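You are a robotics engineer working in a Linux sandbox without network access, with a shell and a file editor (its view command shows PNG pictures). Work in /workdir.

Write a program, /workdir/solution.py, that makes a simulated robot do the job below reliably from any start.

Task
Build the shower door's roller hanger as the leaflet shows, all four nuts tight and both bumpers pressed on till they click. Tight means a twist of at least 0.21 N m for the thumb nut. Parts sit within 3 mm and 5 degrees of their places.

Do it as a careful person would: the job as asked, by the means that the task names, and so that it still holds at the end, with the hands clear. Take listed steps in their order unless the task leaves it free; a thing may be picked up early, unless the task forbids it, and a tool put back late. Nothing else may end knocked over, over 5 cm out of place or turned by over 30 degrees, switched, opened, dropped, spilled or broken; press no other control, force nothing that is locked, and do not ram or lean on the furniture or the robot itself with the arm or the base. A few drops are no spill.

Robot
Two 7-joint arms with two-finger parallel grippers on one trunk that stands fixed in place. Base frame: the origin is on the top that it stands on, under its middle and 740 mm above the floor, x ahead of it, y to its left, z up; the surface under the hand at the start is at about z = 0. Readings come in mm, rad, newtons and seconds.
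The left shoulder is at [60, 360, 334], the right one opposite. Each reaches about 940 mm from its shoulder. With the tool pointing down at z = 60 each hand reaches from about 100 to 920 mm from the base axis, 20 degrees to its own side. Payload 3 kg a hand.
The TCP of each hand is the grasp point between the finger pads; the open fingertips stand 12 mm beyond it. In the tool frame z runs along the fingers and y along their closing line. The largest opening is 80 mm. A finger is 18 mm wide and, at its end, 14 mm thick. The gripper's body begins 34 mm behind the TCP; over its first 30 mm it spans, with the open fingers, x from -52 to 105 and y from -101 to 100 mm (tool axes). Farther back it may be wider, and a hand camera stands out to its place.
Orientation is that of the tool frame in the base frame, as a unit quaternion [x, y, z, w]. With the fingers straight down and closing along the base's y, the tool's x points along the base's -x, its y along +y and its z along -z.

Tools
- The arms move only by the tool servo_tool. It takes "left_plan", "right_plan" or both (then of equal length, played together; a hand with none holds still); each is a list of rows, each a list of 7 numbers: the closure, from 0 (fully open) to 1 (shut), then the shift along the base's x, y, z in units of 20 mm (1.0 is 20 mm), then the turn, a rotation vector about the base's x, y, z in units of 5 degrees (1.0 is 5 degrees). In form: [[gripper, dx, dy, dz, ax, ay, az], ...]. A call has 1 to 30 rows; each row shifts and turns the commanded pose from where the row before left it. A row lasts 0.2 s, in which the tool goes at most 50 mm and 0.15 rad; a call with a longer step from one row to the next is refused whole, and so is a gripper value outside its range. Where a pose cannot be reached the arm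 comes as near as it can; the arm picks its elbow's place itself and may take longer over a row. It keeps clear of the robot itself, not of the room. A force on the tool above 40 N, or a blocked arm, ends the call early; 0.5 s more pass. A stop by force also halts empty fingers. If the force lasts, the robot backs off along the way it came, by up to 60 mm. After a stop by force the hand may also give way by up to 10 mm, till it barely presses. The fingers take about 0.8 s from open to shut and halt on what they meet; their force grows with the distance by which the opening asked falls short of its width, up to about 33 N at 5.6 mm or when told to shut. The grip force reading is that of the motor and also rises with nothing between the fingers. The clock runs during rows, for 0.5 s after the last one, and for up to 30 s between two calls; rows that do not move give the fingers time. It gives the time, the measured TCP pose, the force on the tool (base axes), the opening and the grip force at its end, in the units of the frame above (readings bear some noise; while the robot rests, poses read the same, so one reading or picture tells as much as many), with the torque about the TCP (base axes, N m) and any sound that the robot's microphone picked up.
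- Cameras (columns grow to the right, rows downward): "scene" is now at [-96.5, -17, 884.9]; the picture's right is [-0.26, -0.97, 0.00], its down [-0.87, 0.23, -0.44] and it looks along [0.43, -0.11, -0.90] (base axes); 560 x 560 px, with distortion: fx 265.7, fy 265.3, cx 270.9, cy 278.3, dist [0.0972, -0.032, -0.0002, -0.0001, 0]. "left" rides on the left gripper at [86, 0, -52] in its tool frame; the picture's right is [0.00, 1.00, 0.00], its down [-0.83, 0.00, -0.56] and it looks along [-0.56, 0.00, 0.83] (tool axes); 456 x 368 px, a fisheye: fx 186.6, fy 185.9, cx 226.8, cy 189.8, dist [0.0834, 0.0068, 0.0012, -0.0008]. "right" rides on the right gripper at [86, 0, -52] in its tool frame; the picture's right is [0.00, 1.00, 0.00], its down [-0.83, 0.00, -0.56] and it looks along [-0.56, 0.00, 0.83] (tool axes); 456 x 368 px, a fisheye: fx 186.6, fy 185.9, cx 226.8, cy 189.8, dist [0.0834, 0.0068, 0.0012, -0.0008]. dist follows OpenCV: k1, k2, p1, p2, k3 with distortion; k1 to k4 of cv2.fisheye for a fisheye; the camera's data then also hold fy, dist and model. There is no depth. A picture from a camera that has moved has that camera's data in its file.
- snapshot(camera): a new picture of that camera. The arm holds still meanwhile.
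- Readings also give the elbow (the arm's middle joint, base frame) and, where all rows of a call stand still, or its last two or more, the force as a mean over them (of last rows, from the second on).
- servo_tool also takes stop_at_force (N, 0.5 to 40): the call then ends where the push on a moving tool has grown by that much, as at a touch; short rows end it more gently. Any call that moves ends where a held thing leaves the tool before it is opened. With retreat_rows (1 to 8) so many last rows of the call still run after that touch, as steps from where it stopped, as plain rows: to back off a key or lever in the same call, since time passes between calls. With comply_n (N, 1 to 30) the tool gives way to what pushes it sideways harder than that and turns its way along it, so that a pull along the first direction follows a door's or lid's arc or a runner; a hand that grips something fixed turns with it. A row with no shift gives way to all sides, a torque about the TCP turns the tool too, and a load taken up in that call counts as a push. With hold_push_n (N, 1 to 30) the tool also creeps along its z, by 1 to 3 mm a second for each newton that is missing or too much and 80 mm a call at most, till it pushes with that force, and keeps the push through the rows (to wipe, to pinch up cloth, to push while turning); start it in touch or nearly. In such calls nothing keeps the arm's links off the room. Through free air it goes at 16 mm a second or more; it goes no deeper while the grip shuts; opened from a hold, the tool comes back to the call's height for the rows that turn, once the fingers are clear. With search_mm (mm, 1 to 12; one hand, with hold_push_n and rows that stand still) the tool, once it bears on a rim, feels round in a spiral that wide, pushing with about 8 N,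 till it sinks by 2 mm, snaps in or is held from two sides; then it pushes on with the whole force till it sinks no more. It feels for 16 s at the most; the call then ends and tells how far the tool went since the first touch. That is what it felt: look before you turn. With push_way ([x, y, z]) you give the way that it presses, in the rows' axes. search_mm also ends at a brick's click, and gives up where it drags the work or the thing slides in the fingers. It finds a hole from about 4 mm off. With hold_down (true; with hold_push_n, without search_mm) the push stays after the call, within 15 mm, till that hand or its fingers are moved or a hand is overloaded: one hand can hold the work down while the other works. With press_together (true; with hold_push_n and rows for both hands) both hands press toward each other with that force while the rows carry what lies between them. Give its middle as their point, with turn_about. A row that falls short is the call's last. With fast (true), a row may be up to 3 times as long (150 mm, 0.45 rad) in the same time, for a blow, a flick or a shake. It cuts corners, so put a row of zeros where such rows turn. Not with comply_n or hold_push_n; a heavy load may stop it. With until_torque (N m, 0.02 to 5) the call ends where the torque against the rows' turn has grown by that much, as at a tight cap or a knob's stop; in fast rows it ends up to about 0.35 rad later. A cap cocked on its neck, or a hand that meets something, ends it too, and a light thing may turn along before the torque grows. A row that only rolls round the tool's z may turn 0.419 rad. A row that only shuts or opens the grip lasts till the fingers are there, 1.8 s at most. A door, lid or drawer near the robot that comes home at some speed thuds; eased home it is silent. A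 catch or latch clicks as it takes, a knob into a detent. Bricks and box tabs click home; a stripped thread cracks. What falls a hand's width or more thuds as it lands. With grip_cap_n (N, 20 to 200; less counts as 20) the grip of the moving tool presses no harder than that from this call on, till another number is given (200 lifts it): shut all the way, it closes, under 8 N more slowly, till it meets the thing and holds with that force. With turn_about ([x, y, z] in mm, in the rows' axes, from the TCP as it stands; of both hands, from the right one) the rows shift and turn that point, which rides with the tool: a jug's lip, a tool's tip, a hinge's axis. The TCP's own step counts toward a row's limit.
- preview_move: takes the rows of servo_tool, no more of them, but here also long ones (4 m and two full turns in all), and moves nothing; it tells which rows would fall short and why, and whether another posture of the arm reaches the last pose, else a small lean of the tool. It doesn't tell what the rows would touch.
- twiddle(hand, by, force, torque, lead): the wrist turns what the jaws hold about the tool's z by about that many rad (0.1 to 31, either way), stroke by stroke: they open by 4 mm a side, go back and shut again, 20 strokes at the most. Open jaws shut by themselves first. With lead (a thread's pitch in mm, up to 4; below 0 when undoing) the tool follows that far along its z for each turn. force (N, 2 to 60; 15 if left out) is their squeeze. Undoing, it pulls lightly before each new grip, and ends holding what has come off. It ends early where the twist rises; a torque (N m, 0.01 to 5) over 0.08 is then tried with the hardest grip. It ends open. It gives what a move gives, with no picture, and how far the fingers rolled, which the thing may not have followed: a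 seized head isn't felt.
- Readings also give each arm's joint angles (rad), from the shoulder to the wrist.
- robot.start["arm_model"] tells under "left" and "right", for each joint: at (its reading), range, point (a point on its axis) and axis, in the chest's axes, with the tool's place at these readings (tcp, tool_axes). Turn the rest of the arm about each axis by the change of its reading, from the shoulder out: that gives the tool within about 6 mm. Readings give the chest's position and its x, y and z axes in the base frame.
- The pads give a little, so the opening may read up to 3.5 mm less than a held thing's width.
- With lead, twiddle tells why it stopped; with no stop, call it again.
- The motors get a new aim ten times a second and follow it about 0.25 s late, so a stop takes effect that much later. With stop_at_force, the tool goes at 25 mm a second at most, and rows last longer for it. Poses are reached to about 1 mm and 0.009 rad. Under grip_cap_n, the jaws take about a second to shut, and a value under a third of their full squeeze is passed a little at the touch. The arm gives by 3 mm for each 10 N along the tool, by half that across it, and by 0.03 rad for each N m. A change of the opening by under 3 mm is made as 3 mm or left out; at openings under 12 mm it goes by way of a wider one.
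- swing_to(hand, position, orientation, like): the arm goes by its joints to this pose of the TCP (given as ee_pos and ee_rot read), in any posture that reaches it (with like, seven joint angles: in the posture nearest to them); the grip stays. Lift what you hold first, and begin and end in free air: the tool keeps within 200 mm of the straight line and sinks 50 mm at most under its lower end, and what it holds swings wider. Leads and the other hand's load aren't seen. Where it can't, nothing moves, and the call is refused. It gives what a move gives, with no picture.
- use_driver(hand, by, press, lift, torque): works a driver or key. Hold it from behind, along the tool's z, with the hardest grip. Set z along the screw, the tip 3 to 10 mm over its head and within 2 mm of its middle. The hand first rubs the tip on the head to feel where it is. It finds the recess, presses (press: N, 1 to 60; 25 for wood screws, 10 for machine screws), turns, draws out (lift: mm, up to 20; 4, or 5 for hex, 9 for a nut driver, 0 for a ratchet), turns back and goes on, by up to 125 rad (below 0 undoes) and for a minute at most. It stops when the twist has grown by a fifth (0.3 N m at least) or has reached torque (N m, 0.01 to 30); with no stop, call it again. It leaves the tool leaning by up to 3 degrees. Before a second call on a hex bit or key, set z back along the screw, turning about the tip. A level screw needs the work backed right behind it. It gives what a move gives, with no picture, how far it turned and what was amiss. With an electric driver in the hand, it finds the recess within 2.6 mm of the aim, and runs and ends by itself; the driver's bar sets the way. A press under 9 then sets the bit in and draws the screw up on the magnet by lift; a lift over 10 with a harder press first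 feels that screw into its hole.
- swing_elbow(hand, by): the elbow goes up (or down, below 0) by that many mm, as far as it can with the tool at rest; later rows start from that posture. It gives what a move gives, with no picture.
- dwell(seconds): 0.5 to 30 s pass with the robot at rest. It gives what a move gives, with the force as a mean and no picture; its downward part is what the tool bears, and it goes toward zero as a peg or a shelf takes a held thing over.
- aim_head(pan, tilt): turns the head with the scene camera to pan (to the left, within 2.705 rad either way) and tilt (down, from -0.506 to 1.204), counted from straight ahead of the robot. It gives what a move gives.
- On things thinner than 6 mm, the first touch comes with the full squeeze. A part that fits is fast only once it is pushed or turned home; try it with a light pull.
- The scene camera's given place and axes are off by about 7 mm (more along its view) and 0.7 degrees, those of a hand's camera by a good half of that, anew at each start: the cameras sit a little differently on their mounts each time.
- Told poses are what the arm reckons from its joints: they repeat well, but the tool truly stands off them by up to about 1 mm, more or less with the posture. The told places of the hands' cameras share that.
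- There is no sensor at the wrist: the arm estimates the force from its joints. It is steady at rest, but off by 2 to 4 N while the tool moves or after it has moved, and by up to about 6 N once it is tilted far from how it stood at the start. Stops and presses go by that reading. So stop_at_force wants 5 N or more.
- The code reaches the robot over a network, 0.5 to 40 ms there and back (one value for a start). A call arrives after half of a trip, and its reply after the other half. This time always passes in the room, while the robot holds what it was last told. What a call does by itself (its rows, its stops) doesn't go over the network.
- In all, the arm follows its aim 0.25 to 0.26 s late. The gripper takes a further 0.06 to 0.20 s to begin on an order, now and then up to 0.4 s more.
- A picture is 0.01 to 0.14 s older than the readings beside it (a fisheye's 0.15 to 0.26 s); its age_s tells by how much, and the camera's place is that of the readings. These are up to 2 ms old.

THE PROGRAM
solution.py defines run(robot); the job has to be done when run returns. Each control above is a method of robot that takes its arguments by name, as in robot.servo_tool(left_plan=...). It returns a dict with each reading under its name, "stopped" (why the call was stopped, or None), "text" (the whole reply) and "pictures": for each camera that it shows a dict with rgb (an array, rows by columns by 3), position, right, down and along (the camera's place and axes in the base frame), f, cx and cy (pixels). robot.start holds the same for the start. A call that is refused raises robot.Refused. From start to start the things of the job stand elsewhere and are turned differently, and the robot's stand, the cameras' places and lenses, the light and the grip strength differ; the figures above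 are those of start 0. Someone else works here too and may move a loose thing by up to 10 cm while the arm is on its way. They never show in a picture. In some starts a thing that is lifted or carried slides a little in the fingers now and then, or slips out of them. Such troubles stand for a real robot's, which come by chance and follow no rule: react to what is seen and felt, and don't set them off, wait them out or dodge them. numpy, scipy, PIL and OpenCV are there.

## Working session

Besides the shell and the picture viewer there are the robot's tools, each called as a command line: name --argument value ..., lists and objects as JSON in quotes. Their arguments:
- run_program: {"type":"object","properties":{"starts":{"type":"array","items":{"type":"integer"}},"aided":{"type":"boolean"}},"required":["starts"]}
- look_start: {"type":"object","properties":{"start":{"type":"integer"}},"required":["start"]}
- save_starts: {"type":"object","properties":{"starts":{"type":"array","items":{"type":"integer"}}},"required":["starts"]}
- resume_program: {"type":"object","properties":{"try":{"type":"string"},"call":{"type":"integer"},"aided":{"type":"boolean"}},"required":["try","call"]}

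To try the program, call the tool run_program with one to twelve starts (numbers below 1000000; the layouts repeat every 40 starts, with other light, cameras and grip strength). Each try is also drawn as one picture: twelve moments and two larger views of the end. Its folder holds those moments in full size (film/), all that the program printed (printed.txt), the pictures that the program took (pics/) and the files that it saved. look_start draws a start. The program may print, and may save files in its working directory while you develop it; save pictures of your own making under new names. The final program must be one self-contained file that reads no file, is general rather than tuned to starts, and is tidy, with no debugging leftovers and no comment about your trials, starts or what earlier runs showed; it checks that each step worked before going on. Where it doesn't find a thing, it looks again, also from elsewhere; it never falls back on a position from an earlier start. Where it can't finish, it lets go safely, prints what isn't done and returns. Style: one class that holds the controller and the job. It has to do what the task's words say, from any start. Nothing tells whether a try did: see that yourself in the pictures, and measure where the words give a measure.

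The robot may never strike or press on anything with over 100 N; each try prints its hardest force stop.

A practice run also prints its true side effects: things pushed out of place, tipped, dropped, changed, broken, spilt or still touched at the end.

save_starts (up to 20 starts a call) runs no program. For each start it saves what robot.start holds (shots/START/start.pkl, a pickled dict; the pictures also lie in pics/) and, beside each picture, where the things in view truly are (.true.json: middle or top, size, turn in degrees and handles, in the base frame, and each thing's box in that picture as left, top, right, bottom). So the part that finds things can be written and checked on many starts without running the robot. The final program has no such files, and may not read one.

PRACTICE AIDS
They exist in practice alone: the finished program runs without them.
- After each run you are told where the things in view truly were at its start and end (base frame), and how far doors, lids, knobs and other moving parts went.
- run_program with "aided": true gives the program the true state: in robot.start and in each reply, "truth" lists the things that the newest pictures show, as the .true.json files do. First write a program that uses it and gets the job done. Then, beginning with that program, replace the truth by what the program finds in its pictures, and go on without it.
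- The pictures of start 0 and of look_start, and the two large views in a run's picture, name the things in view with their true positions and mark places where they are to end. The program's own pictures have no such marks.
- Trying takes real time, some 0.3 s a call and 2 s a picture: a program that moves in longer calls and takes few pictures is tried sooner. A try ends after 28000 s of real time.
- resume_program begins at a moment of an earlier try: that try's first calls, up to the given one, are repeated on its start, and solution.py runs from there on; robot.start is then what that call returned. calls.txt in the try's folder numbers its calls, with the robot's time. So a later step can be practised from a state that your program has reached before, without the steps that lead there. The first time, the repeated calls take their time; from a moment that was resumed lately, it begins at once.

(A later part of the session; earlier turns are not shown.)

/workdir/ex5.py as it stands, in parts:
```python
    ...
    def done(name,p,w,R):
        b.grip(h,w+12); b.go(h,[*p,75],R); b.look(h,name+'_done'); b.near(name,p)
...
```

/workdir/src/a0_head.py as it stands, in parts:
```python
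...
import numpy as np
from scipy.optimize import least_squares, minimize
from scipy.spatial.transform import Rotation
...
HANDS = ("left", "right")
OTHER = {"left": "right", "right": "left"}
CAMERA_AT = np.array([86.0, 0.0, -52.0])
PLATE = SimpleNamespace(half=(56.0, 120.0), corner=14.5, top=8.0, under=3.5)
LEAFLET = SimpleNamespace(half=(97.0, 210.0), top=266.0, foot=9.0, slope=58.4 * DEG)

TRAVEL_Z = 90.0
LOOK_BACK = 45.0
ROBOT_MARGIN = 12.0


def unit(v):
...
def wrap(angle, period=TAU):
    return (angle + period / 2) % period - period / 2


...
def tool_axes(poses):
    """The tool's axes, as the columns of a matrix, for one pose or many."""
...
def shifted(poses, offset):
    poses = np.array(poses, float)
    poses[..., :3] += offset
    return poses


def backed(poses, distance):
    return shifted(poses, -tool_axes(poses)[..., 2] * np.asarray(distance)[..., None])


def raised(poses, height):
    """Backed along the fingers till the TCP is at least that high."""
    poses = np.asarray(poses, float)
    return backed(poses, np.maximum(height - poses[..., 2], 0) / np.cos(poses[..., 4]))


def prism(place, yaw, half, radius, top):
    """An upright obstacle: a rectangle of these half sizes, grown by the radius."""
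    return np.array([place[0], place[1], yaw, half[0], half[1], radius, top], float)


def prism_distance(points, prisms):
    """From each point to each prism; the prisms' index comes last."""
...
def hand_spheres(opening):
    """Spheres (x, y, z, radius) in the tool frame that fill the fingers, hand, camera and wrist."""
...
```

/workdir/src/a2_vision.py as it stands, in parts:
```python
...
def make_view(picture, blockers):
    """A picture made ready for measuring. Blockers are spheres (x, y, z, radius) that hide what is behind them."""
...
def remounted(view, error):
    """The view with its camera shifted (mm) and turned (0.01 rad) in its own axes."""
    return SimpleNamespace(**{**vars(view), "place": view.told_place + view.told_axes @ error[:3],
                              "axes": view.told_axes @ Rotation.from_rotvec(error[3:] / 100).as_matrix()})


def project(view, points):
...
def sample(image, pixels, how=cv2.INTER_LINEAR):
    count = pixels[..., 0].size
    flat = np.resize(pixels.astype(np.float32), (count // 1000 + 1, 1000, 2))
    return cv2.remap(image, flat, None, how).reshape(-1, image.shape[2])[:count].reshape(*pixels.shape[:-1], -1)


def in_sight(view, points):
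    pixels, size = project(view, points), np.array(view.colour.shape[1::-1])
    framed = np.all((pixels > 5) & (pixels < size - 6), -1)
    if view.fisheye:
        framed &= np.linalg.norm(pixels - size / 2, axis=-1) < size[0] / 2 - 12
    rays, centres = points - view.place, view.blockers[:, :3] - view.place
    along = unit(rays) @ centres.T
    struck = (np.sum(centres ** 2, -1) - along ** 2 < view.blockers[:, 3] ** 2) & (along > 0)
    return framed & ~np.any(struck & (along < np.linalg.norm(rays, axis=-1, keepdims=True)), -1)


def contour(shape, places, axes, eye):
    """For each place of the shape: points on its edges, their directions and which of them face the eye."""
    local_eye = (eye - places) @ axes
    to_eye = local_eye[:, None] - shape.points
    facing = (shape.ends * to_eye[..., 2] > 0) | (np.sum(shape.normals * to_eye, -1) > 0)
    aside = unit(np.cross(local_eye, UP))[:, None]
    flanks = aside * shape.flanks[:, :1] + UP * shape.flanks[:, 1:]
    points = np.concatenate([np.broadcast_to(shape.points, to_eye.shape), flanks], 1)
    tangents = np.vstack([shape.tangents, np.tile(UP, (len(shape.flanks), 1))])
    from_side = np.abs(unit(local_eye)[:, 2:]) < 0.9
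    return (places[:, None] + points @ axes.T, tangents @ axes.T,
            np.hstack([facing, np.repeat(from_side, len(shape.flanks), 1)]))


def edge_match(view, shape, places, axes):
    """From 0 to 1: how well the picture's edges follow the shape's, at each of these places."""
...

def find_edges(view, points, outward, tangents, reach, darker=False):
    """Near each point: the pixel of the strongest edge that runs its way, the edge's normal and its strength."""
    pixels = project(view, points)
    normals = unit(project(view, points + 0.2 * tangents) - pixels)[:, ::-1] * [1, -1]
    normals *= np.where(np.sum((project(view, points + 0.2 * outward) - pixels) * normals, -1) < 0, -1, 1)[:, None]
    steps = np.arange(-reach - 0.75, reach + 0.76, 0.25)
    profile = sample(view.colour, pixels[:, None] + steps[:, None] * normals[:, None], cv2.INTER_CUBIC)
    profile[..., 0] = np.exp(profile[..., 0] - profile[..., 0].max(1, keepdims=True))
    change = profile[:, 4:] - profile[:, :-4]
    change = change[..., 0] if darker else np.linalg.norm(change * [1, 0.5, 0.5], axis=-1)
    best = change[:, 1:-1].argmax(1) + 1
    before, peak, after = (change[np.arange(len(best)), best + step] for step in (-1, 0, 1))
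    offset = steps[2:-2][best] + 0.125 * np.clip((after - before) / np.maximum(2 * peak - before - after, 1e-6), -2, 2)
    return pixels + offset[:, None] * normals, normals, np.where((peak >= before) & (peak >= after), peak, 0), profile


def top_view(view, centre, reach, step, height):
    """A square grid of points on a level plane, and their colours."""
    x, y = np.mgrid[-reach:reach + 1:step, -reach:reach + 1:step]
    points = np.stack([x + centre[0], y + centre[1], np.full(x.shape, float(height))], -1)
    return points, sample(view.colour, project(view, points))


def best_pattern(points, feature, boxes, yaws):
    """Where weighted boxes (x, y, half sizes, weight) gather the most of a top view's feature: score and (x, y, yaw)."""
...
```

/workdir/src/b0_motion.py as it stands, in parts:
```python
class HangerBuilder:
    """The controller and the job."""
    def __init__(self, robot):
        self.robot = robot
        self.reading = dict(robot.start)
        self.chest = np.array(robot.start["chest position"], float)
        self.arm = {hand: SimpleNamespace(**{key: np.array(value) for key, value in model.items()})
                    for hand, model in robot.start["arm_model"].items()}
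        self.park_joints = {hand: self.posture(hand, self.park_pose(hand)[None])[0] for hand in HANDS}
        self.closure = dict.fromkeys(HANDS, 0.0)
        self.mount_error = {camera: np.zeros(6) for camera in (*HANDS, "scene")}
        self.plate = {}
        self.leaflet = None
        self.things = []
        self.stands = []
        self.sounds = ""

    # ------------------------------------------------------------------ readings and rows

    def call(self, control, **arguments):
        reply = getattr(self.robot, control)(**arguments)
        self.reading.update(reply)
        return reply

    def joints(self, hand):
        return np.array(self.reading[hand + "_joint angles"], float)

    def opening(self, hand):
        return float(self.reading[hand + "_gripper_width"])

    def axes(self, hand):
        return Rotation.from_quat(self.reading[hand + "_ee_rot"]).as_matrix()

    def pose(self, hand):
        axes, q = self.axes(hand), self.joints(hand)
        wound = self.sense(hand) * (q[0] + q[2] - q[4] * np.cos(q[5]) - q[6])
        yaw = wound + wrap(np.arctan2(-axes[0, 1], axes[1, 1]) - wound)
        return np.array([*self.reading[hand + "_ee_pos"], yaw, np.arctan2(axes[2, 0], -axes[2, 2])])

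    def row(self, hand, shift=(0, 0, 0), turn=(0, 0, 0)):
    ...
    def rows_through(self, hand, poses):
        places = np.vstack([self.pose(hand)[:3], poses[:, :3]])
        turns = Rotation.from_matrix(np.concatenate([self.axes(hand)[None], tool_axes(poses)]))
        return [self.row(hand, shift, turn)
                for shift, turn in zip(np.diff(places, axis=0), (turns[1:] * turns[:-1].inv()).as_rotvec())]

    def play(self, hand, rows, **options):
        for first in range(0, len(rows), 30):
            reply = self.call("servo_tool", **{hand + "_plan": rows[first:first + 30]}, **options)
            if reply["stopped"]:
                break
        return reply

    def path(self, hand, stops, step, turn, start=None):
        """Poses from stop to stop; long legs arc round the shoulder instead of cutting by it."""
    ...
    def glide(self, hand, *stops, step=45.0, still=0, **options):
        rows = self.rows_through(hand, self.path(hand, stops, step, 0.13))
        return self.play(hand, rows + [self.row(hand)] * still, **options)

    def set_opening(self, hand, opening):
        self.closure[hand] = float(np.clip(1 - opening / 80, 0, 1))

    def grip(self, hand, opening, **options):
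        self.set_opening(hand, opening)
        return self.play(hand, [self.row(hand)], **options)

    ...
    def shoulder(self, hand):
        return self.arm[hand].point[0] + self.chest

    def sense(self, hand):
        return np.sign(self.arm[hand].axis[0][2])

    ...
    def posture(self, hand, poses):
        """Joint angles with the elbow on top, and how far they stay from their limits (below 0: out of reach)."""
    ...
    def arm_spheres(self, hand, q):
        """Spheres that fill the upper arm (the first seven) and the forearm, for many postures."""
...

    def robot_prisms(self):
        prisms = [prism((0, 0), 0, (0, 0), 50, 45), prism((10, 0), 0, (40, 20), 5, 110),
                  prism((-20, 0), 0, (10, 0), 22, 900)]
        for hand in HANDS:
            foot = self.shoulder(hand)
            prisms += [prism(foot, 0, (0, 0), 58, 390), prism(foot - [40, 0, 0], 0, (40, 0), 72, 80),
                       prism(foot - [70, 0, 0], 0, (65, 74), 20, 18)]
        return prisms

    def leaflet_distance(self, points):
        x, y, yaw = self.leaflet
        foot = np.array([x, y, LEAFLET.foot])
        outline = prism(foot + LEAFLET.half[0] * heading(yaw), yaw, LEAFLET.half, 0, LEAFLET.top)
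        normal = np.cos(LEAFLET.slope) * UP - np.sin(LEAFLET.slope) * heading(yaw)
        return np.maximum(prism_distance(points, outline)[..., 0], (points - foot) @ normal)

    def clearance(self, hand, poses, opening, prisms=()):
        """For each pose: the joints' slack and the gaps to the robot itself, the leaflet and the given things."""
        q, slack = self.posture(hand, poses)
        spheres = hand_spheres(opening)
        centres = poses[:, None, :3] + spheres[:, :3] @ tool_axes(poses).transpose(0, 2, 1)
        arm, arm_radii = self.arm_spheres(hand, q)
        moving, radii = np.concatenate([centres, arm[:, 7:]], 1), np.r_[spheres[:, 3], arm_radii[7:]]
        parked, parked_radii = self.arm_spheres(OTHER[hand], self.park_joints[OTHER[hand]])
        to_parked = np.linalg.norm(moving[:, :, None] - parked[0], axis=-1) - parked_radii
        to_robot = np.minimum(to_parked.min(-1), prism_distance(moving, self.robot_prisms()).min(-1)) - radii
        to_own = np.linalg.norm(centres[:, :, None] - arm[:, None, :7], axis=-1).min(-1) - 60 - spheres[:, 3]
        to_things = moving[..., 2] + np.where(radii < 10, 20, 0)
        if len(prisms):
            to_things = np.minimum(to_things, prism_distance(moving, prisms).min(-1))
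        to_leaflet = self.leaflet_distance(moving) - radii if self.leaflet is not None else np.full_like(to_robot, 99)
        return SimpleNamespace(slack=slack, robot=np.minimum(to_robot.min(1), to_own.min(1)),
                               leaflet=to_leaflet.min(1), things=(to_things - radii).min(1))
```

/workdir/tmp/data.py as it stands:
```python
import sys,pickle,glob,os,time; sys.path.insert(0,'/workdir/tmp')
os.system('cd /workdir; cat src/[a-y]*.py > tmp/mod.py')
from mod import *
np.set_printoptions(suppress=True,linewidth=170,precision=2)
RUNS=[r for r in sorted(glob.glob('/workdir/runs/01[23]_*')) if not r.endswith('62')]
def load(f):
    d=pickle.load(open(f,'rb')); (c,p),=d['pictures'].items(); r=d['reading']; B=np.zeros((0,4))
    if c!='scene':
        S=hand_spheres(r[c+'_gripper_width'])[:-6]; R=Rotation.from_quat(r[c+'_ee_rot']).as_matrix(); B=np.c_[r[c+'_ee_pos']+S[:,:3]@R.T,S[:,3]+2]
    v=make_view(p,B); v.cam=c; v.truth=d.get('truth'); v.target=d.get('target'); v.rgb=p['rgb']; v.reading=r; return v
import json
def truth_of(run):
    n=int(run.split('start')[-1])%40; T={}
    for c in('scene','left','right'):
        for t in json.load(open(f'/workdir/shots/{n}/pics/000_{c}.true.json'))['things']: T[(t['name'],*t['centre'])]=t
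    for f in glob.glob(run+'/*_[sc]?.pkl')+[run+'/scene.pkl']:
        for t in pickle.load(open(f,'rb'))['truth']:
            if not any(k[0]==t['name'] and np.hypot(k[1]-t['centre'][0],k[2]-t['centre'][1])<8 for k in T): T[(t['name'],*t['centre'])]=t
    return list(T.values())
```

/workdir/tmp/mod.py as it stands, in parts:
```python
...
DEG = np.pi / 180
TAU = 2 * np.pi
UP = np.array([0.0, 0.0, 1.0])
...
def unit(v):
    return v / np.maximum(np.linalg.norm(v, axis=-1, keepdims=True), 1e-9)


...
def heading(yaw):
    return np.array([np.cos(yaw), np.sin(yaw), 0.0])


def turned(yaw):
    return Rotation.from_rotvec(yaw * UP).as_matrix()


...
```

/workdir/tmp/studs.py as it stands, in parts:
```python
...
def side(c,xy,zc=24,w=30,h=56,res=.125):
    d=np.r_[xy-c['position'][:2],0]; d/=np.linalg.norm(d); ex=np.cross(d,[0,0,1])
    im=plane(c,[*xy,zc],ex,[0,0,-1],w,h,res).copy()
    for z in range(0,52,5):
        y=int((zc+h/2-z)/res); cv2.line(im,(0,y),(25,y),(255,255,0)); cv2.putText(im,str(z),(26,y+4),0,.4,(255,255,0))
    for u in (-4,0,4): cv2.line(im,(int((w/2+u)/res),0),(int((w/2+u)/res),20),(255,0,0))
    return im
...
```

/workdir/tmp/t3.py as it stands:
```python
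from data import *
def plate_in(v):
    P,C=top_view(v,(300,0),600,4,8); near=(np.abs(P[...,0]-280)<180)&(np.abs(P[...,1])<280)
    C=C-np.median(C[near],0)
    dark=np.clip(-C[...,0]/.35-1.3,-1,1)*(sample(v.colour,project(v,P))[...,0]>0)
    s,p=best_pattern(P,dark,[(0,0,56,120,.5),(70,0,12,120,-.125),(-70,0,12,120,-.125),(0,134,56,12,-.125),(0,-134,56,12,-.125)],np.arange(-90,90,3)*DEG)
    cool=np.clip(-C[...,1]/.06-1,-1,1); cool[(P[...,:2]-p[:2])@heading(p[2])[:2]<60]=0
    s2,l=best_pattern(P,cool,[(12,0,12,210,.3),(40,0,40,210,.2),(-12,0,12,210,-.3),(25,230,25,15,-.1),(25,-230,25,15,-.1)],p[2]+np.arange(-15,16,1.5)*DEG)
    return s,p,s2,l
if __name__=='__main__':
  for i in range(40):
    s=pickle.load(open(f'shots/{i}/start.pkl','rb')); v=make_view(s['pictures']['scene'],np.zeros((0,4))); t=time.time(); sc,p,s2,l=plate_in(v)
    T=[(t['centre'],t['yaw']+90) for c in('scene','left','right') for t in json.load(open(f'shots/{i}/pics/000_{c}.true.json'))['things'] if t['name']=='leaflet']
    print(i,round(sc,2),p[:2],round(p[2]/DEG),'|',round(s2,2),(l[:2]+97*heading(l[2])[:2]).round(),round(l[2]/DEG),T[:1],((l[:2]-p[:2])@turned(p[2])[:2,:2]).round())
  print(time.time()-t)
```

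```bash
cd /workdir; cat > src/a1_shapes.py <<'EOF'
# ---------------------------------------------------------------------- the parts and their seats

def rim(half, corner, spacing):
    """Points round a rectangle with rounded corners (or a circle), and their outward normals."""
    inner = np.array(half) - corner
    count = 4 * int(np.ceil(max(corner * TAU / spacing, 16) / 4)) if corner else 0
    normals = [heading(TAU * (k + 0.5) / count)[:2] for k in range(count)]
    points = [np.sign(normal) * inner + corner * normal for normal in normals]
    for normal in np.array([[1, 0], [-1, 0], [0, 1], [0, -1]]):
        count = int(2 * inner @ np.abs(normal[::-1]) / spacing)
        points += [normal * half + normal[::-1] * inner * (2 * (k + 0.5) / count - 1) for k in range(count)]
        normals += [normal] * count
    return np.c_[points, np.zeros(len(points))], np.c_[normals, np.zeros(len(normals))]


def circle(radius):
    return rim((radius, radius), radius, 3.0)


def make_kind(name, count, width, height, hole, grip, tint, rings=None, hub=None, length=0, blind=False, store=0.0):
    """A kind of part, with its edges about its middle; z runs along its bore and x along a strip.

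    grip: the TCP's height above its bottom. tint: ranges of brightness, warmth and redness against the table's.
    rings: (radius, height) of its round edges if it is no plain cylinder. store: how high it lies at first."""
    half = (length / 2 or width / 2, width / 2)
    edges = []
    for radius, z in rings or [(width / 2, 0), (width / 2, height)]:
        points, normals = rim(half, 0, 4.0) if length else circle(radius)
        edges.append((points + UP * z, normals, normals, np.full(len(points), 1 if z else -1)))
    for radius in filter(None, (hole, hub)):
        points, normals = circle(radius)
        edges += [(points + [x, 0, z], normals, 0 * normals, np.full(len(points), 1 if z else -1))
                  for x in ((-45, 45) if length else (0,)) for z in ((0,) if blind else (0, height))]
    points, outward, sides, ends = map(np.concatenate, zip(*edges))
    flanks = [(side * width / 2, z - height / 2) for z in np.arange(3, height - 2, 2.5) for side in (1, -1) if not length]
    return SimpleNamespace(name=name, count=count, width=width, height=height, hole=hole, grip=grip, store=store,
                           tint=np.array(tint).T, length=length, blind=blind, one_way=rings is not None,
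                           radius=max(radius for radius, _ in rings) if rings else width / 2,
                           points=points - UP * height / 2, tangents=np.cross(UP, outward), sides=sides, ends=ends,
                           flanks=np.array(flanks).reshape(-1, 2))


GREY = [(-0.4, -0.07), (-0.16, 0.02)]
BUSH = make_kind("bush", 2, 15, 20, 4.6, 20, [(-1.2, 0.7), (0.22, 1.3), (-0.03, 0.3)], [(11, 0), (11, 3), (7.5, 20)])
ROLLER = make_kind("roller", 2, 50, 16, 8, 14, [(-0.15, 0.9), *GREY], hub=13)
WASHER = make_kind("washer", 2, 27, 5, 4.5, 12.5, [(-2.6, -0.55), (-0.4, 0.15), (-0.15, 0.12)], store=18)
NUT = make_kind("nut", 4, 28, 12, 4.7, 14, [(-0.6, 0.9), *GREY])
GASKET = make_kind("gasket", 1, 32, 4, 5, 11.5, [(-1.0, 0.3), (0.45, 1.4), (0.3, 0.9)], length=140, store=12)
SLEEVE = make_kind("sleeve", 2, 18, 10, 4.6, 13, [(-1.3, 0.3), (-1.5, -0.4), (-0.8, -0.17)])
BAR = make_kind("clamp bar", 1, 32, 6, 5, 12, [(-0.7, 0.8), *GREY], length=140, store=12)
BUMPER = make_kind("bumper", 2, 18, 22, 4.3, 21, [(-1.1, 0.1), *GREY], [(9, 0), (7.8, 21.2)], blind=True)
KINDS = (GASKET, BAR, ROLLER, WASHER, BUSH, SLEEVE, NUT, BUMPER)
EOF
python3 - <<'EOF'
s=open('/workdir/src/a2_vision.py').read()
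s=s.replace("shape.normals","shape.sides").replace("shape","kind").replace("points[..., 0].kind","XX")
s=s.replace(".rekind(",".reshape(").replace("image.kind[","image.shape[").replace("pixels.kind[","pixels.shape[").replace("colour.kind[","colour.shape[").replace("to_eye.kind","to_eye.shape").replace("x.kind","x.shape")
s=s.replace("place of the kind: points","place of such a part: points").replace("follow the kind's","follow those of such a part")
s+='''

def home_in(view, kind, place, axes, slides, span, spin=UP, angles=(0.0,)):
    """Slides a part (by up to span, along the given directions) and turns it till its edges match the picture best."""
    step = 1.3 * np.linalg.norm(place - view.place) / view.focus[0]
    count, angles = int(np.ceil(span / step)), np.array(angles)
    angle_step = np.ptp(angles) / max(len(angles) - 1, 1)
    for _ in range(4):
        places = place + np.indices([2 * count + 1] * len(slides)).reshape(len(slides), -1).T @ slides * step
        places -= count * step * np.sum(slides, 0)
        turns = Rotation.from_rotvec(angles[:, None] * spin).as_matrix() @ axes
        scores = np.array([edge_match(view, kind, places, turn) for turn in turns])
        best_turn, best_place = np.unravel_index(scores.argmax(), scores.shape)
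        place, axes = places[best_place], turns[best_turn]
        step, count, angle_step = step / 2.5, 2, angle_step / 2.5
        angles = np.unique(np.arange(-2, 3) * angle_step)
    return SimpleNamespace(kind=kind, place=place, axes=axes, score=scores.max())


def tinted(colours, kind):
    return np.all((colours > kind.tint[0]) & (colours < kind.tint[1]), -1)


def bare(colours):
    """Which of these colours are the table's own, lit or in shadow."""
    return np.all(np.abs(colours - [-0.15, 0.04, 0.01]) < [0.5, 0.11, 0.05], -1)


def colours_at(view, points):
    return sample(view.colour, project(view, points)) - view.table


def standing(thing):
    return abs(thing.axes[2, 2]) > 0.7


def skin(thing):
    """Points on the part's upper side."""
    kind = thing.kind
    if kind.length:
        return thing.place + rim((60, 10), 0, 10)[0] @ thing.axes.T + UP * kind.height / 2
    if standing(thing):
        return thing.place + circle((kind.width / 2 + kind.hole) / 2)[0] + UP * kind.height / 2
    return thing.place + np.outer(np.linspace(-0.3, 0.3, 5), thing.axes[:, 2] * kind.height) + UP * kind.width / 2


def hole_depth(view, thing):
    """How much darker the middle of the end that faces the camera is than its rim, and how squarely it faces."""
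    facing = thing.axes[:, 2] @ unit(view.place - thing.place)
    end = thing.place + np.sign(facing) * thing.axes[:, 2] * thing.kind.height / 2
    middle, border = (colours_at(view, end + circle(radius)[0] @ thing.axes.T)[:, 0]
                      for radius in (thing.kind.hole / 3, thing.kind.hole + 2.5))
    return np.median(border) - np.median(middle), facing


def blobs(view, kind, centre, reach, height):
    """Places (x, y, yaw) on this level where a patch of the part's colour and size stands out."""
    points, colours = top_view(view, centre, reach, 2, height)
    like = tinted(colours - view.table, kind).astype(np.float32)
    if kind.length:
        boxes = [(0, 0, 70, 16, 1.0), (0, 23, 70, 5, -0.35), (0, -23, 70, 5, -0.35), (77, 0, 5, 16, -0.15), (-77, 0, 5, 16, -0.15)]
        score, place = best_pattern(points[::2, ::2], like[::2, ::2], boxes, np.arange(0, 180, 4) * DEG)
        return [place] if score > 0.5 else []
    distance = 2 * np.hypot(*np.mgrid[-22:23, -22:23])
    inner, outer = distance < kind.radius, np.abs(distance - kind.radius - 10) < 4
    scores = cv2.filter2D(like, -1, inner / inner.sum() - outer / outer.sum())
    scores = cv2.GaussianBlur(scores, (0, 0), 1.2)
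    peaks = (scores > 0.3) & (scores == cv2.dilate(scores, np.ones((9, 9), np.uint8)))
    return [np.r_[point[:2], 0] for point in points[peaks]]
'''
open('/workdir/src/a2_vision.py','w').write(s)
EOF
cat > tmp/det.py <<'EOF'
from data import *
from t3 import plate_in
CAL=pickle.load(open('tmp/cal.pkl','rb'))
NAME={'axle bush':BUSH,'door roller':ROLLER,'thick washer':WASHER,'thumb nut':NUT,'pane sleeve':SLEEVE,'end bumper':BUMPER,'gasket strip':GASKET,'clamp bar':BAR}
LEVEL=np.eye(3)[:2]; SIDE=Rotation.from_rotvec([0,np.pi/2,0]).as_matrix()
TAB={}
def views(pat,runs=RUNS):
    for run in runs:
        for f in sorted(glob.glob(f'{run}/{pat}.pkl')):
            v=load(f); v.f=f; v.run=run; h=v.cam
            v=remounted(v,CAL[run,h][4:10])
            if (run,h) not in TAB:
                x=CAL[run,h]; P,N=rim((86,150),30,6); P=P@turned(x[3]).T+x[:3]
                TAB[run,h]=np.median(np.vstack([sample(w.colour,project(w,P))[in_sight(w,P)] for w in map(load,glob.glob(f'{run}/{h}_c*.pkl'))]),0)
            v.table=TAB[run,h]; yield v
def detect(v):
    out=[]; reach=int(v.place[2]*1.2)//2*2
    for kind in KINDS:
        h=kind.store+(9 if kind is BUMPER else kind.height/2)
        for b in blobs(v,kind,v.place,reach,h+kind.height/4):
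            p=np.r_[b[:2],h]; ring=p*[1,1,0]+(rim((90,36),20,6)[0]@turned(b[2]).T if kind.length else circle(kind.radius+14)[0])
            if not in_sight(v,p[None])[0] or np.linalg.norm((p-v.place)[:2])>reach: continue
            ba=bare(colours_at(v,ring)).mean()
            if ba<.25 and kind is not WASHER: continue
            if kind.length: t=home_in(v,kind,p,turned(b[2]),LEVEL,5,UP,np.arange(-3,4)*DEG)
            elif kind is BUMPER: t=home_in(v,kind,p,SIDE,LEVEL,6,UP,np.arange(0,360,15)*DEG)
            else: t=home_in(v,kind,p,np.eye(3),LEVEL,8)
            t.tint=tinted(colours_at(v,skin(t)),kind).mean(); t.bare=ba; t.hole,t.facing=hole_depth(v,t); t.dist=np.linalg.norm(t.place-v.place); t.sight=in_sight(v,t.place+kind.points@t.axes.T).mean(); out.append(t)
    return out
if __name__=='__main__':
    res=[]
    for run in RUNS[int(sys.argv[1])::2]:
        T=[t for t in truth_of(run) if t['name'] in NAME]
        for v in list(views('*_s?',[run]))+list(views('part*',[run])):
            t0=time.time(); D=detect(v); res.append((v.f,v.place,T,D,time.time()-t0,[t for t in T if in_sight(v,np.array(t['centre'])+circle(20)[0]).all()]))
            for d in D: d.kind=d.kind.name
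    pickle.dump(res,open(f'tmp/det{sys.argv[1]}.pkl','wb'))
EOF
export OMP_NUM_THREADS=1 OPENBLAS_NUM_THREADS=1; time (python3 tmp/det.py 0 & sleep 2; python3 tmp/det.py 1; wait)
cat > tmp/dets.py <<'EOF'
from det import *
res=pickle.load(open('tmp/det0.pkl','rb'))+pickle.load(open('tmp/det1.pkl','rb')); print('time',np.percentile([r[4] for r in res],[50,95]))
for name,kind in NAME.items():
    tp=[];fp=[];n=miss=0
    for f,eye,T,D,_,S in res:
        for d in D:
            if d.kind!=kind.name or d.sight<.9: continue
            t=min(T,key=lambda t:np.linalg.norm(d.place[:2]-t['centre'][:2])); e=np.linalg.norm(d.place[:2]-t['centre'][:2])
            row=[d.score,d.tint,d.bare,d.hole,e]
            (tp if t['name']==name and e<8 else fp).append((row,f[-26:],t['name'] if e<30 else '',d.place.round()))
        for t in S:
            if t['name']==name and np.linalg.norm((eye-t['centre'])[:2])<1.1*eye[2]:
                n+=1; miss+=not any(d.kind==kind.name and np.linalg.norm(d.place[:2]-t['centre'][:2])<8 for d in D)
    print(name,'n',n,'miss',miss,'fp',len(fp)); print(np.percentile([r[0] for r in tp],[1,5,50,95,99],0).T.round(2).tolist())
    for r in sorted(fp,key=lambda r:-r[0][0]*(r[0][1]>.5))[:5]: print('    ',np.array(r[0]),*r[1:])
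EOF
python3 tmp/dets.py
```

```text
time [0.59 1.68]
axle bush n 114 miss 2 fp 262
[[0.32, 0.37, 0.46, 0.56, 0.59], [0.38, 0.5, 1.0, 1.0, 1.0], [0.84, 0.88, 0.89, 1.0, 1.0], [0.69, 0.96, 1.6, 2.26, 2.41], [0.11, 0.26, 0.9, 2.21, 2.77]]
     [ 0.27  0.69  0.25  0.7  42.16] ns/013_start58/left_s3.pkl  [ 354. -335.   10.]
     [ 0.22  0.88  0.59  0.13 23.19] s/013_start52/right_s3.pkl thick washer [363. 239.  10.]
     [ 0.2   0.94  0.54 -0.03 22.09] uns/013_start51/part12.pkl thick washer [431. 182.  10.]
     [ 0.19  0.94  0.46 -0.06 23.53] uns/013_start58/part12.pkl thick washer [461. 167.  10.]
     [ 0.19  0.56  0.55  0.47 19.85] runs/013_start51/part9.pkl thick washer [430. 185.  10.]
door roller n 98 miss 0 fp 557
[[0.54, 0.55, 0.64, 0.71, 0.75], [1.0, 1.0, 1.0, 1.0, 1.0], [0.69, 0.72, 1.0, 1.0, 1.0], [0.62, 0.79, 1.31, 1.81, 2.0], [0.14, 0.26, 0.9, 1.94, 3.01]]
     [ 0.23  0.83  0.68  0.28 46.43] uns/012_start3/left_s3.pkl  [ 390. -225.    8.]
     [ 0.21  0.78  0.58 -0.01 86.54] ns/013_start56/left_s2.pkl  [593.   7.   8.]
     [  0.21   1.     0.58  -0.   166.99] uns/012_start3/left_s1.pkl  [543. 226.   8.]
     [  0.2    0.81   0.57  -0.01 102.93] ns/013_start78/left_s2.pkl  [595. -45.   8.]
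     [ 0.2   0.58  0.58  0.2  45.31] ns/013_start59/left_s3.pkl  [ 385. -344.    8.]
thick washer n 133 miss 0 fp 1533
[[0.49, 0.5, 0.58, 0.67, 0.7], [0.81, 1.0, 1.0, 1.0, 1.0], [0.02, 0.2, 0.5, 0.83, 1.0], [-1.17, -1.11, -0.78, -0.44, -0.32], [0.23, 0.31, 1.03, 2.68, 3.38]]
     [ 0.4   0.55  0.87 -0.35 15.83] ns/012_start9/right_s2.pkl end bumper [ 165. -144.   20.]
     [ 0.37  1.    0.35 -0.97 66.26] uns/012_start3/left_s2.pkl  [249. 202.  20.]
     [ 0.37  0.55  0.67 -0.22  7.97] runs/013_start68/part2.pkl end bumper [ 442. -133.   20.]
     [ 0.36  0.55  0.87 -0.22 10.37] s/013_start66/right_s0.pkl end bumper [ 338. -410.   20.]
     [ 0.35  1.    0.25 -0.9  93.09] ns/013_start44/left_s2.pkl  [250. 153.  20.]
thumb nut n 200 miss 0 fp 1424
[[0.45, 0.47, 0.58, 0.69, 0.78], [0.76, 1.0, 1.0, 1.0, 1.0], [0.74, 0.92, 1.0, 1.0, 1.0], [0.55, 0.75, 1.55, 2.09, 2.23], [0.19, 0.29, 0.92, 2.16, 2.91]]
     [0.52 1.   0.67 0.48 4.99] s/013_start40/right_s2.pkl door roller [424. 188.   6.]
     [0.51 1.   0.68 0.49 6.01] uns/012_start5/left_s2.pkl door roller [367. 405.   6.]
     [0.47 1.   0.65 0.83 4.97] ns/013_start56/left_s3.pkl door roller [273. 135.   6.]
     [0.47 1.   0.63 1.19 2.4 ] s/013_start40/right_s2.pkl door roller [ 195. -107.    6.]
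     [0.43 1.   0.47 0.9  4.37] ns/013_start56/left_s3.pkl door roller [272. 135.   6.]
pane sleeve n 103 miss 1 fp 0
[[0.4, 0.44, 0.63, 0.76, 0.81], [1.0, 1.0, 1.0, 1.0, 1.0], [0.61, 0.84, 1.0, 1.0, 1.0], [0.73, 0.86, 1.39, 1.99, 2.09], [0.11, 0.28, 0.9, 2.02, 2.64]]
end bumper n 105 miss 0 fp 2435
[[0.37, 0.4, 0.55, 0.63, 0.68], [1.0, 1.0, 1.0, 1.0, 1.0], [0.51, 0.73, 0.88, 1.0, 1.0], [-0.06, -0.0, 0.19, 1.01, 1.17], [0.16, 0.26, 1.2, 4.0, 5.51]]
     [  0.59   0.8    0.52   0.04 112.32] s/013_start66/right_s2.pkl  [ 298. -141.    9.]
     [  0.58   1.     0.54   0.01 415.31] uns/012_start9/left_s0.pkl  [167. 755.   9.]
     [  0.57   1.     0.44  -0.   397.  ] s/013_start52/right_s0.pkl  [ 170. -753.    9.]
     [  0.57   1.     0.38   0.02 522.14] ns/013_start40/left_s0.pkl  [183. 750.   9.]
     [ 0.57  0.8   0.54  0.01 94.73] s/013_start78/right_s1.pkl  [ 298. -359.    9.]
gasket strip n 66 miss 8 fp 7
[[0.42, 0.54, 0.64, 0.72, 0.74], [0.89, 1.0, 1.0, 1.0, 1.0], [0.58, 0.69, 0.8, 0.89, 0.94], [-0.01, -0.01, 0.0, 0.01, 0.03], [0.15, 0.23, 0.76, 2.03, 4.71]]
     [0.46 0.93 0.7  0.   8.88] runs/013_start52/part5.pkl gasket strip [ 339. -181.   14.]
     [ 0.45  0.86  0.68 -0.01 21.72] runs/013_start58/part1.pkl gasket strip [ 348. -267.   14.]
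     [ 0.44  0.86  0.72 -0.01 17.4 ] runs/013_start45/part4.pkl gasket strip [ 354. -238.   14.]
     [ 0.44  0.86  0.71  0.03 18.41] runs/013_start40/part2.pkl gasket strip [ 326. -263.   14.]
     [ 0.43  0.86  0.64  0.   19.99] runs/013_start59/part0.pkl gasket strip [ 305. -339.   14.]
clamp bar n 59 miss 4 fp 30
[[0.4, 0.43, 0.58, 0.67, 0.7], [0.98, 1.0, 1.0, 1.0, 1.0], [0.47, 0.65, 0.82, 0.92, 0.94], [-0.02, -0.01, -0.0, 0.01, 0.02], [0.12, 0.19, 0.84, 4.81, 7.7]]
     [0.47 0.93 0.7  0.   9.7 ] runs/013_start66/part2.pkl clamp bar [ 469. -534.   15.]
     [ 0.43  0.86  0.69 -0.   21.53] runs/013_start40/part3.pkl clamp bar [ 396. -262.   15.]
     [ 0.4   0.86  0.72  0.   20.75] runs/013_start78/part7.pkl clamp bar [ 433. -445.   15.]
     [ 0.39  0.86  0.7   0.01 19.62] runs/013_start68/part0.pkl clamp bar [ 411. -278.   15.]
     [  0.35   1.     0.33  -0.   335.48] uns/012_start3/left_s0.pkl  [116. 841.  15.]
real	1m48.785s
user	3m27.923s
sys	0m1.304s
```

```bash
cd /workdir; cat ex6.py | head -60; tail -25 runs/011_start0/printed.txt | cut -c1-220; grep -h -o "sound[^,]*\|click[^,]*" -r runs/*/printed.txt | sort | uniq -c | head
```

```text
def run(robot):
    b = B(robot); h='left'; S=[355.6,20]
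    b.g[h]=1-35/80
    def roll(a,step,**k):
        n=int(np.ceil(abs(a)/step)); d=a/n; R0=b.R(h); T0=np.array(b.st['left_ft_torque'])
        r=b.servo(h,[[b.g[h],0,0,0,0,0,np.degrees(d)/5]]*n,**k)
        print('roll',a,k,'went',(b.R(h)*R0.inv()).as_rotvec()[2].round(3),'STOP' if r['stopped'] else '-',(r['left_ft_torque']-T0).round(2),r['left_gripper_width'],r['left_grasp_force'],r['t'])
    def truth():
        r=robot.snapshot(camera=h); b.last=r; b.near('thumb nut',S); b.near('hanger plate',S)
    roll(4.5,.41); b.servo(h,[[b.g[h],0,0,.25,0,0,0]])
    for t in (.1,.15,.2,.2): roll(-.2,.04,until_torque=t)
    for cap in (20,200):
        for t in (.15,.2,.25,.3,.35,.4,.5,.6):
            b.g[h]=1; b.servo(h,[[1,0,0,0,0,0,0]],grip_cap_n=cap)
            roll(-.2,.04,until_torque=t)
            b.g[h]=1-33/80; b.servo(h,[[b.g[h],0,0,0,0,0,0]])
        truth()
    for t in (.1,.15,.2,.25,.3,.35,.4,.5):
        b.g[h]=1; b.servo(h,[[1,0,0,0,0,0,0]])
        roll(.12,.02,until_torque=t); s=b.last['stopped']
        b.g[h]=1-33/80; b.servo(h,[[b.g[h],0,0,0,0,0,0]]); truth()
        if not s: break
   truth hanger plate [329.0, -49.0, 22.0] -91.0 0
roll 0.12 {'until_torque': 0.1} went 0.108 STOP [-0.12 -0.05  0.26] 26.6 33.3 261.0
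   truth thumb nut [356.0, 21.0, 39.0] -117.0 0
   truth hanger plate [328.0, -49.0, 22.0] -91.0 0
roll 0.12 {'until_torque': 0.15} went 0.013 STOP [ 0.08 -0.01  0.25] 26.6 32.6 263.8
   truth thumb nut [356.0, 21.0, 39.0] -117.0 0
   truth hanger plate [328.0, -49.0, 22.0] -91.0 0
roll 0.12 {'until_torque': 0.2} went 0.013 STOP [ 0.08 -0.06  0.03] 26.6 33.1 266.6
   truth thumb nut [356.0, 21.0, 39.0] -117.0 0
   truth hanger plate [328.0, -49.0, 22.0] -91.0 0
roll 0.12 {'until_torque': 0.25} went 0.012 STOP [-0.17 -0.05  0.17] 26.6 33.2 269.6
   truth thumb nut [356.0, 21.0, 39.0] -117.0 0
   truth hanger plate [328.0, -49.0, 22.0] -91.0 0
roll 0.12 {'until_torque': 0.3} went 0.033 STOP [ 0.07 -0.29 -0.01] 26.6 33.5 272.6
   truth thumb nut [356.0, 21.0, 39.0] -117.0 0
   truth hanger plate [328.0, -49.0, 22.0] -91.0 0
roll 0.12 {'until_torque': 0.35} went 0.009 STOP [0.08 0.07 0.02] 26.6 32.7 276.0
   truth thumb nut [356.0, 21.0, 39.0] -117.0 0
   truth hanger plate [328.0, -49.0, 22.0] -91.0 0
roll 0.12 {'until_torque': 0.4} went 0.009 STOP [ 0.23 -0.21 -0.03] 26.6 33.0 279.3
   truth thumb nut [356.0, 21.0, 39.0] -117.0 0
   truth hanger plate [328.0, -49.0, 22.0] -91.0 0
roll 0.12 {'until_torque': 0.5} went 0.111 - [-0.4   0.09 -0.39] 27.0 33.0 283.2
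   truth thumb nut [356.0, 21.0, 39.0] -116.0 0
   truth hanger plate [328.0, -49.0, 22.0] -91.0 0
```

```bash
cd /workdir; python3 - <<'EOF'
s=open('src/a0_head.py').read()
s=s.replace('''TRAVEL_Z = 90.0
LOOK_BACK = 45.0
ROBOT_MARGIN = 12.0

''','''LEVEL = np.eye(3)[:2]
ON_SIDE = Rotation.from_rotvec([0, TAU / 4, 0]).as_matrix()
UPSIDE_DOWN = ON_SIDE @ ON_SIDE
LEAN_RANGE = (-32 * DEG, 50 * DEG)
TRAVEL_Z = 90.0
LOOK_BACK = 45.0
PITCH = 1.25
TIGHT = 0.3


class Mishap(Exception):
    """A step went wrong and may be tried again."""


# ---------------------------------------------------------------------- geometry
''').replace("least_squares, minimize","least_squares").rstrip()+'''


def lowest_tcp(lean):
    """The TCP's height above a surface that the fingertips just clear."""
    return 12.6 * np.cos(lean) + 9.6 * np.abs(np.sin(lean))


'''
s=s.replace('''LEAFLET = SimpleNamespace(half=(97.0, 210.0), top=266.0, foot=9.0, slope=58.4 * DEG)

''','''LEAFLET = SimpleNamespace(half=(97.0, 210.0), top=266.0, foot=9.0, slope=58.4 * DEG)
''')
open('src/a0_head.py','w').write(s)

s=open('src/a1_shapes.py').read()
s=s.replace("4.3, 21,","4.3, 19,")
s+='''
AXLE_STUD, CLAMP_STUD, PIN = (26, 70, 44), (-34, 45, 39), (-34, 103, 18)
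LEAFLET_STEPS = [(BUSH, AXLE_STUD, 8), (ROLLER, AXLE_STUD, 11), (WASHER, AXLE_STUD, 28), (NUT, AXLE_STUD, 33),
                 (GASKET, CLAMP_STUD, 8), (SLEEVE, CLAMP_STUD, 12), (BAR, CLAMP_STUD, 22), (NUT, CLAMP_STUD, 28),
                 (BUMPER, PIN, 8)]
SEATS = [SimpleNamespace(kind=kind, middle=np.array([x, side * y, bottom + kind.height / 2]), stud_top=top,
                         name={1: "left ", 0: "", -1: "right "}[side] + kind.name
                         + {AXLE_STUD: " (axle stud)", CLAMP_STUD: " (clamp studs)", PIN: ""}[x, y, top])
         for kind, (x, y, top), bottom in LEAFLET_STEPS for side in ((0,) if kind.length else (1, -1))]


def standing(thing):
    return abs(thing.axes[2, 2]) > 0.7


def upright(thing):
    return standing(thing) and (thing.axes[2, 2] > 0 or not thing.kind.one_way)


def half_height(kind, axes):
    """How far the part reaches below its middle when it is turned like this."""
    steep = np.abs(axes[..., 2, 2])
    return steep * kind.height / 2 + np.sqrt(np.maximum(1 - steep ** 2, 0)) * (kind.length / 2 or (kind.radius + kind.width / 2) / 2)


def yaw_of(thing):
    x, y, _ = thing.axes[:, 0 if standing(thing) else 2]
    return np.arctan2(y, x)


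def prism_of(thing):
    kind, top = thing.kind, thing.place[2] + half_height(thing.kind, thing.axes)
    if kind.length:
        return prism(thing.place, yaw_of(thing), (kind.length / 2, kind.width / 2), 0, top)
    if standing(thing):
        return prism(thing.place, 0, (0, 0), kind.radius, top)
    return prism(thing.place, yaw_of(thing), (kind.height / 2, kind.radius), 0, top)


def spheres_of(thing):
    """Spheres that cover the part."""
    along = np.linspace(-60, 60, 7) if thing.kind.length else np.zeros(1)
    radius = np.hypot(thing.kind.radius, thing.kind.height / 2) + 2
    return np.c_[thing.place + np.outer(along, thing.axes[:, 0]), np.full(len(along), radius)]


'''
open('src/a1_shapes.py','w').write(s)

s=open('src/a2_vision.py').read()
s=s.replace("facing = (kind.ends * to_eye[..., 2] > 0) |","facing = (kind.ends * unit(to_eye)[..., 2] > 0.2) |")
s=s.replace("Rotation.from_rotvec(error[3:] / 100)","Rotation.from_rotvec(error[3:6] / 100)")
a=s.index("def find_edges"); b=s.index("def top_view")
s=s[:a]+'''def plate_outline(plate, eye):
    """The outline of the plate (x, y, z, yaw) as the eye sees it, and its outward normals."""
    points, normals = (rows @ turned(plate[3]).T for rows in rim(PLATE.half, PLATE.corner, 5))
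    near = np.sum((eye - points - plate[:3]) * normals, 1) > 0
    return points + plate[:3] + UP * np.where(near, PLATE.under, PLATE.top)[:, None], normals


def dark_borders(view, points, outward, reach):
    """Near each point: the pixel where it turns from dark to light outward, the border's normal and whether there is one."""
    pixels = project(view, points)
    normals = unit(project(view, points + 0.2 * np.cross(UP, outward)) - pixels)[:, ::-1] * [1, -1]
    normals *= np.sign(np.sum((project(view, points + 0.2 * outward) - pixels) * normals, -1, keepdims=True))
    steps = np.arange(-reach - 0.75, reach + 0.76, 0.25)
    light = sample(view.colour, pixels[:, None] + steps[:, None] * normals[:, None], cv2.INTER_CUBIC)[..., 0]
    light = np.exp(light - light.max(1, keepdims=True))
    rise = light[:, 4:] - light[:, :-4]
    best = rise[:, 1:-1].argmax(1) + 1
    before, peak, after = (rise[np.arange(len(best)), best + step] for step in (-1, 0, 1))
    offset = steps[2:-2][best] + 0.125 * np.clip((after - before) / np.maximum(2 * peak - before - after, 1e-6), -2, 2)
    found = (peak >= np.maximum(np.maximum(before, after), 0.08)) & (light.min(1) < 0.6) & in_sight(view, points)
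    return pixels + offset[:, None] * normals, normals, found


def fit_plate(views, plate, error, reaches, calibrate=False):
    """The plate's pose that fits its outline in these views, or None, and the camera's error: its shift, its turn and
    how far its blur moves a border. The error is fitted too if asked for."""
    first = np.r_[plate[:2], 0, plate[3], error]
    spread = np.r_[50, 50, 0.01 if calibrate else 0.5, 1, [3, 3, 8, 0.7, 0.7, 0.7, 0.5] if calibrate else [1e-3] * 7]

    def outlines(guess):
        mounted = [remounted(view, guess[4:]) for view in views]
        return [(view, *plate_outline(guess[:4], view.place)) for view in mounted]

    def misses(guess):
        return np.concatenate([np.sum((project(view, points) - pixels) * normals, 1)[found] + guess[10]
                               for (view, points, _), (pixels, normals, found) in zip(outlines(guess), borders)])

    best = first
    for reach in reaches:
        borders = [dark_borders(*outline, reach) for outline in outlines(best)]
        best = least_squares(lambda guess: np.r_[misses(guess), 0.5 * (guess - first) / spread], best, f_scale=0.4,
                             loss="cauchy" if reach < 4 else "soft_l1", x_scale=np.minimum(spread, 1)).x
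    sides = np.vstack([rim(PLATE.half, PLATE.corner, 5)[1][found] for _, _, found in borders])[np.abs(misses(best)) < 0.7]
    fits = np.sum(np.abs(sides[:, 0]) > 0.7) >= 20 * len(views) and np.sum(np.abs(sides[:, 1]) > 0.7) >= 10 * len(views)
    return (best[:4], best[4:]) if fits else (None, error)


'''+s[b:]
s=s.replace('''def standing(thing):
    return abs(thing.axes[2, 2]) > 0.7


''','')
s=s.replace('''    points, colours = top_view(view, centre, reach, 2, height)
    like''','''    points, colours = top_view(view, centre, int(reach + kind.length / 2) // 2 * 2 + 30, 2, height)
    like''')
s=s.rstrip()+'\n\n\n'
open('src/a2_vision.py','w').write(s)

s=open('src/b0_motion.py').read()
a=s.index("        self.park_joints ="); b=s.index("    def joints(")
s=s[:a]+'''        self.closure = dict.fromkeys(HANDS, 0.0)
        self.camera_error = {camera: np.zeros(7) for camera in (*HANDS, "scene")}
        self.table_colour = {}
        self.park_poses = {}
        self.parked_spheres = {}
        self.plate = None
        self.leaflet = None
        self.leaflet_score = 0.0
        self.things = []
        self.stands = []
        self.astray = set()
        self.bare_spots = set()
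        self.done = []
        self.held = None
        self.knocks = 0

    # ------------------------------------------------------------------ readings and rows

    def call(self, control, **arguments):
        reply = getattr(self.robot, control)(**arguments)
        self.reading.update(reply)
        held = self.held
        if held and self.opening(held.hand) < held.width - 5:
            self.held = None
            self.astray.add(held.kind.name)
            self.last_seen = self.pose(held.hand)[:3]
            raise Mishap(f"the {held.kind.name} slipped out of the fingers")
        return reply

'''+s[b:]
a=s.index("    def robot_prisms(")
s=s[:a]+'''    def robot_prisms(self):
        """The robot's fixed parts as they are, and the core of them from which it keeps its arms 25 mm away."""
        body = [prism((0, 0), 0, (0, 0), 50, 45), prism((10, 0), 0, (40, 20), 5, 110), prism((-20, 0), 0, (10, 0), 22, 900)]
        core = [prism((0, 0), 0, (0, 0), 29, 36), prism((-27, 0), 0, (0, 0), 14, 108)]
        for hand in HANDS:
            foot = self.shoulder(hand)
            body += [prism(foot, 0, (0, 0), 58, 390), prism(foot - [70, 0, 0], 0, (65, 74), 20, 18)]
            core += [prism(foot, 0, (0, 0), 74, 140), prism(foot - [60, 0, 0], 0, (60, 0), 76, 87),
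                     prism(foot - [97, 0, 0], 0, (70, 0), 89.5, 20)]
        return body, core

    def room_distance(self, points):
        """From each point to the leaflet or to the wall behind it."""
        x, y, yaw = self.leaflet
        foot = np.array([x, y, LEAFLET.foot])
        outline = prism(foot + LEAFLET.half[0] * heading(yaw), yaw, LEAFLET.half, 0, LEAFLET.top)
        normal = np.cos(LEAFLET.slope) * UP - np.sin(LEAFLET.slope) * heading(yaw)
        to_wall = 2 * LEAFLET.half[0] - (points - foot) @ heading(self.plate[3])
        return np.minimum(np.maximum(prism_distance(points, outline)[..., 0], (points - foot) @ normal), to_wall)

    def clearance(self, hand, poses, opening, prisms=()):
        """For each pose: the joints' slack and the gaps to the robot itself, to the room and to the table and things."""
        q, slack = self.posture(hand, poses)
        spheres = hand_spheres(opening)
        centres = poses[:, None, :3] + spheres[:, :3] @ tool_axes(poses).transpose(0, 2, 1)
        arm, arm_radii = self.arm_spheres(hand, q)
        moving, radii = np.concatenate([centres, arm[:, 7:]], 1), np.r_[spheres[:, 3], arm_radii[7:]]
        fingers = np.r_[spheres[:, 2] > -30, np.zeros(len(arm_radii) - 7, bool)]
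        slimmer = np.r_[np.where(spheres[:, 2] > -30, 4.5, 0) + np.where(spheres[:, 2] < -100, 3, 0), 18 + 0 * arm_radii[7:]]
        body, core = (prism_distance(moving, prisms).min(-1) for prisms in self.robot_prisms())
        to_robot = np.minimum(body - 3, core + slimmer - 25)
        if OTHER[hand] in self.parked_spheres:
            parked = self.parked_spheres[OTHER[hand]]
            apart = np.linalg.norm(moving[:, :, None] - parked[:, :3], axis=-1) - parked[:, 3]
            to_robot = np.minimum(to_robot, apart.min(-1) - 25)
        to_own = np.linalg.norm(centres[:, :, None] - arm[:, None, :7], axis=-1).min(-1) - 72 - spheres[:, 3]
        to_things = np.minimum(moving[..., 2:], prism_distance(moving, prisms).min(-1, keepdims=True, initial=999))[..., 0]
        to_things = np.where(fingers, prism_distance(moving, prisms).min(-1, initial=999), to_things)
        return SimpleNamespace(slack=slack, robot=np.minimum((to_robot - radii).min(1), to_own.min(1)),
                               room=(self.room_distance(moving) - radii).min(1), things=(to_things - radii).min(1))

'''
s=s.replace('''        to_things = np.minimum(moving[..., 2:], prism_distance(moving, prisms).min(-1, keepdims=True, initial=999))[..., 0]
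        to_things = np.where(fingers, prism_distance(moving, prisms).min(-1, initial=999), to_things)
''','''        to_things = np.minimum(prism_distance(moving, prisms).min(-1, initial=999), np.where(fingers, 999, moving[..., 2]))
''').replace("for prisms in self.robot_prisms())","for parts in self.robot_prisms())").replace("body, core = (prism_distance(moving, prisms)","body, core = (prism_distance(moving, parts)")
s=s.replace("        self.held = None\n        self.knocks","        self.held = None\n        self.last_seen = None\n        self.knocks")
open('src/b0_motion.py','w').write(s)
EOF
cat > src/c0_plan.py <<'EOF'
    # ------------------------------------------------------------------ choosing poses and ways

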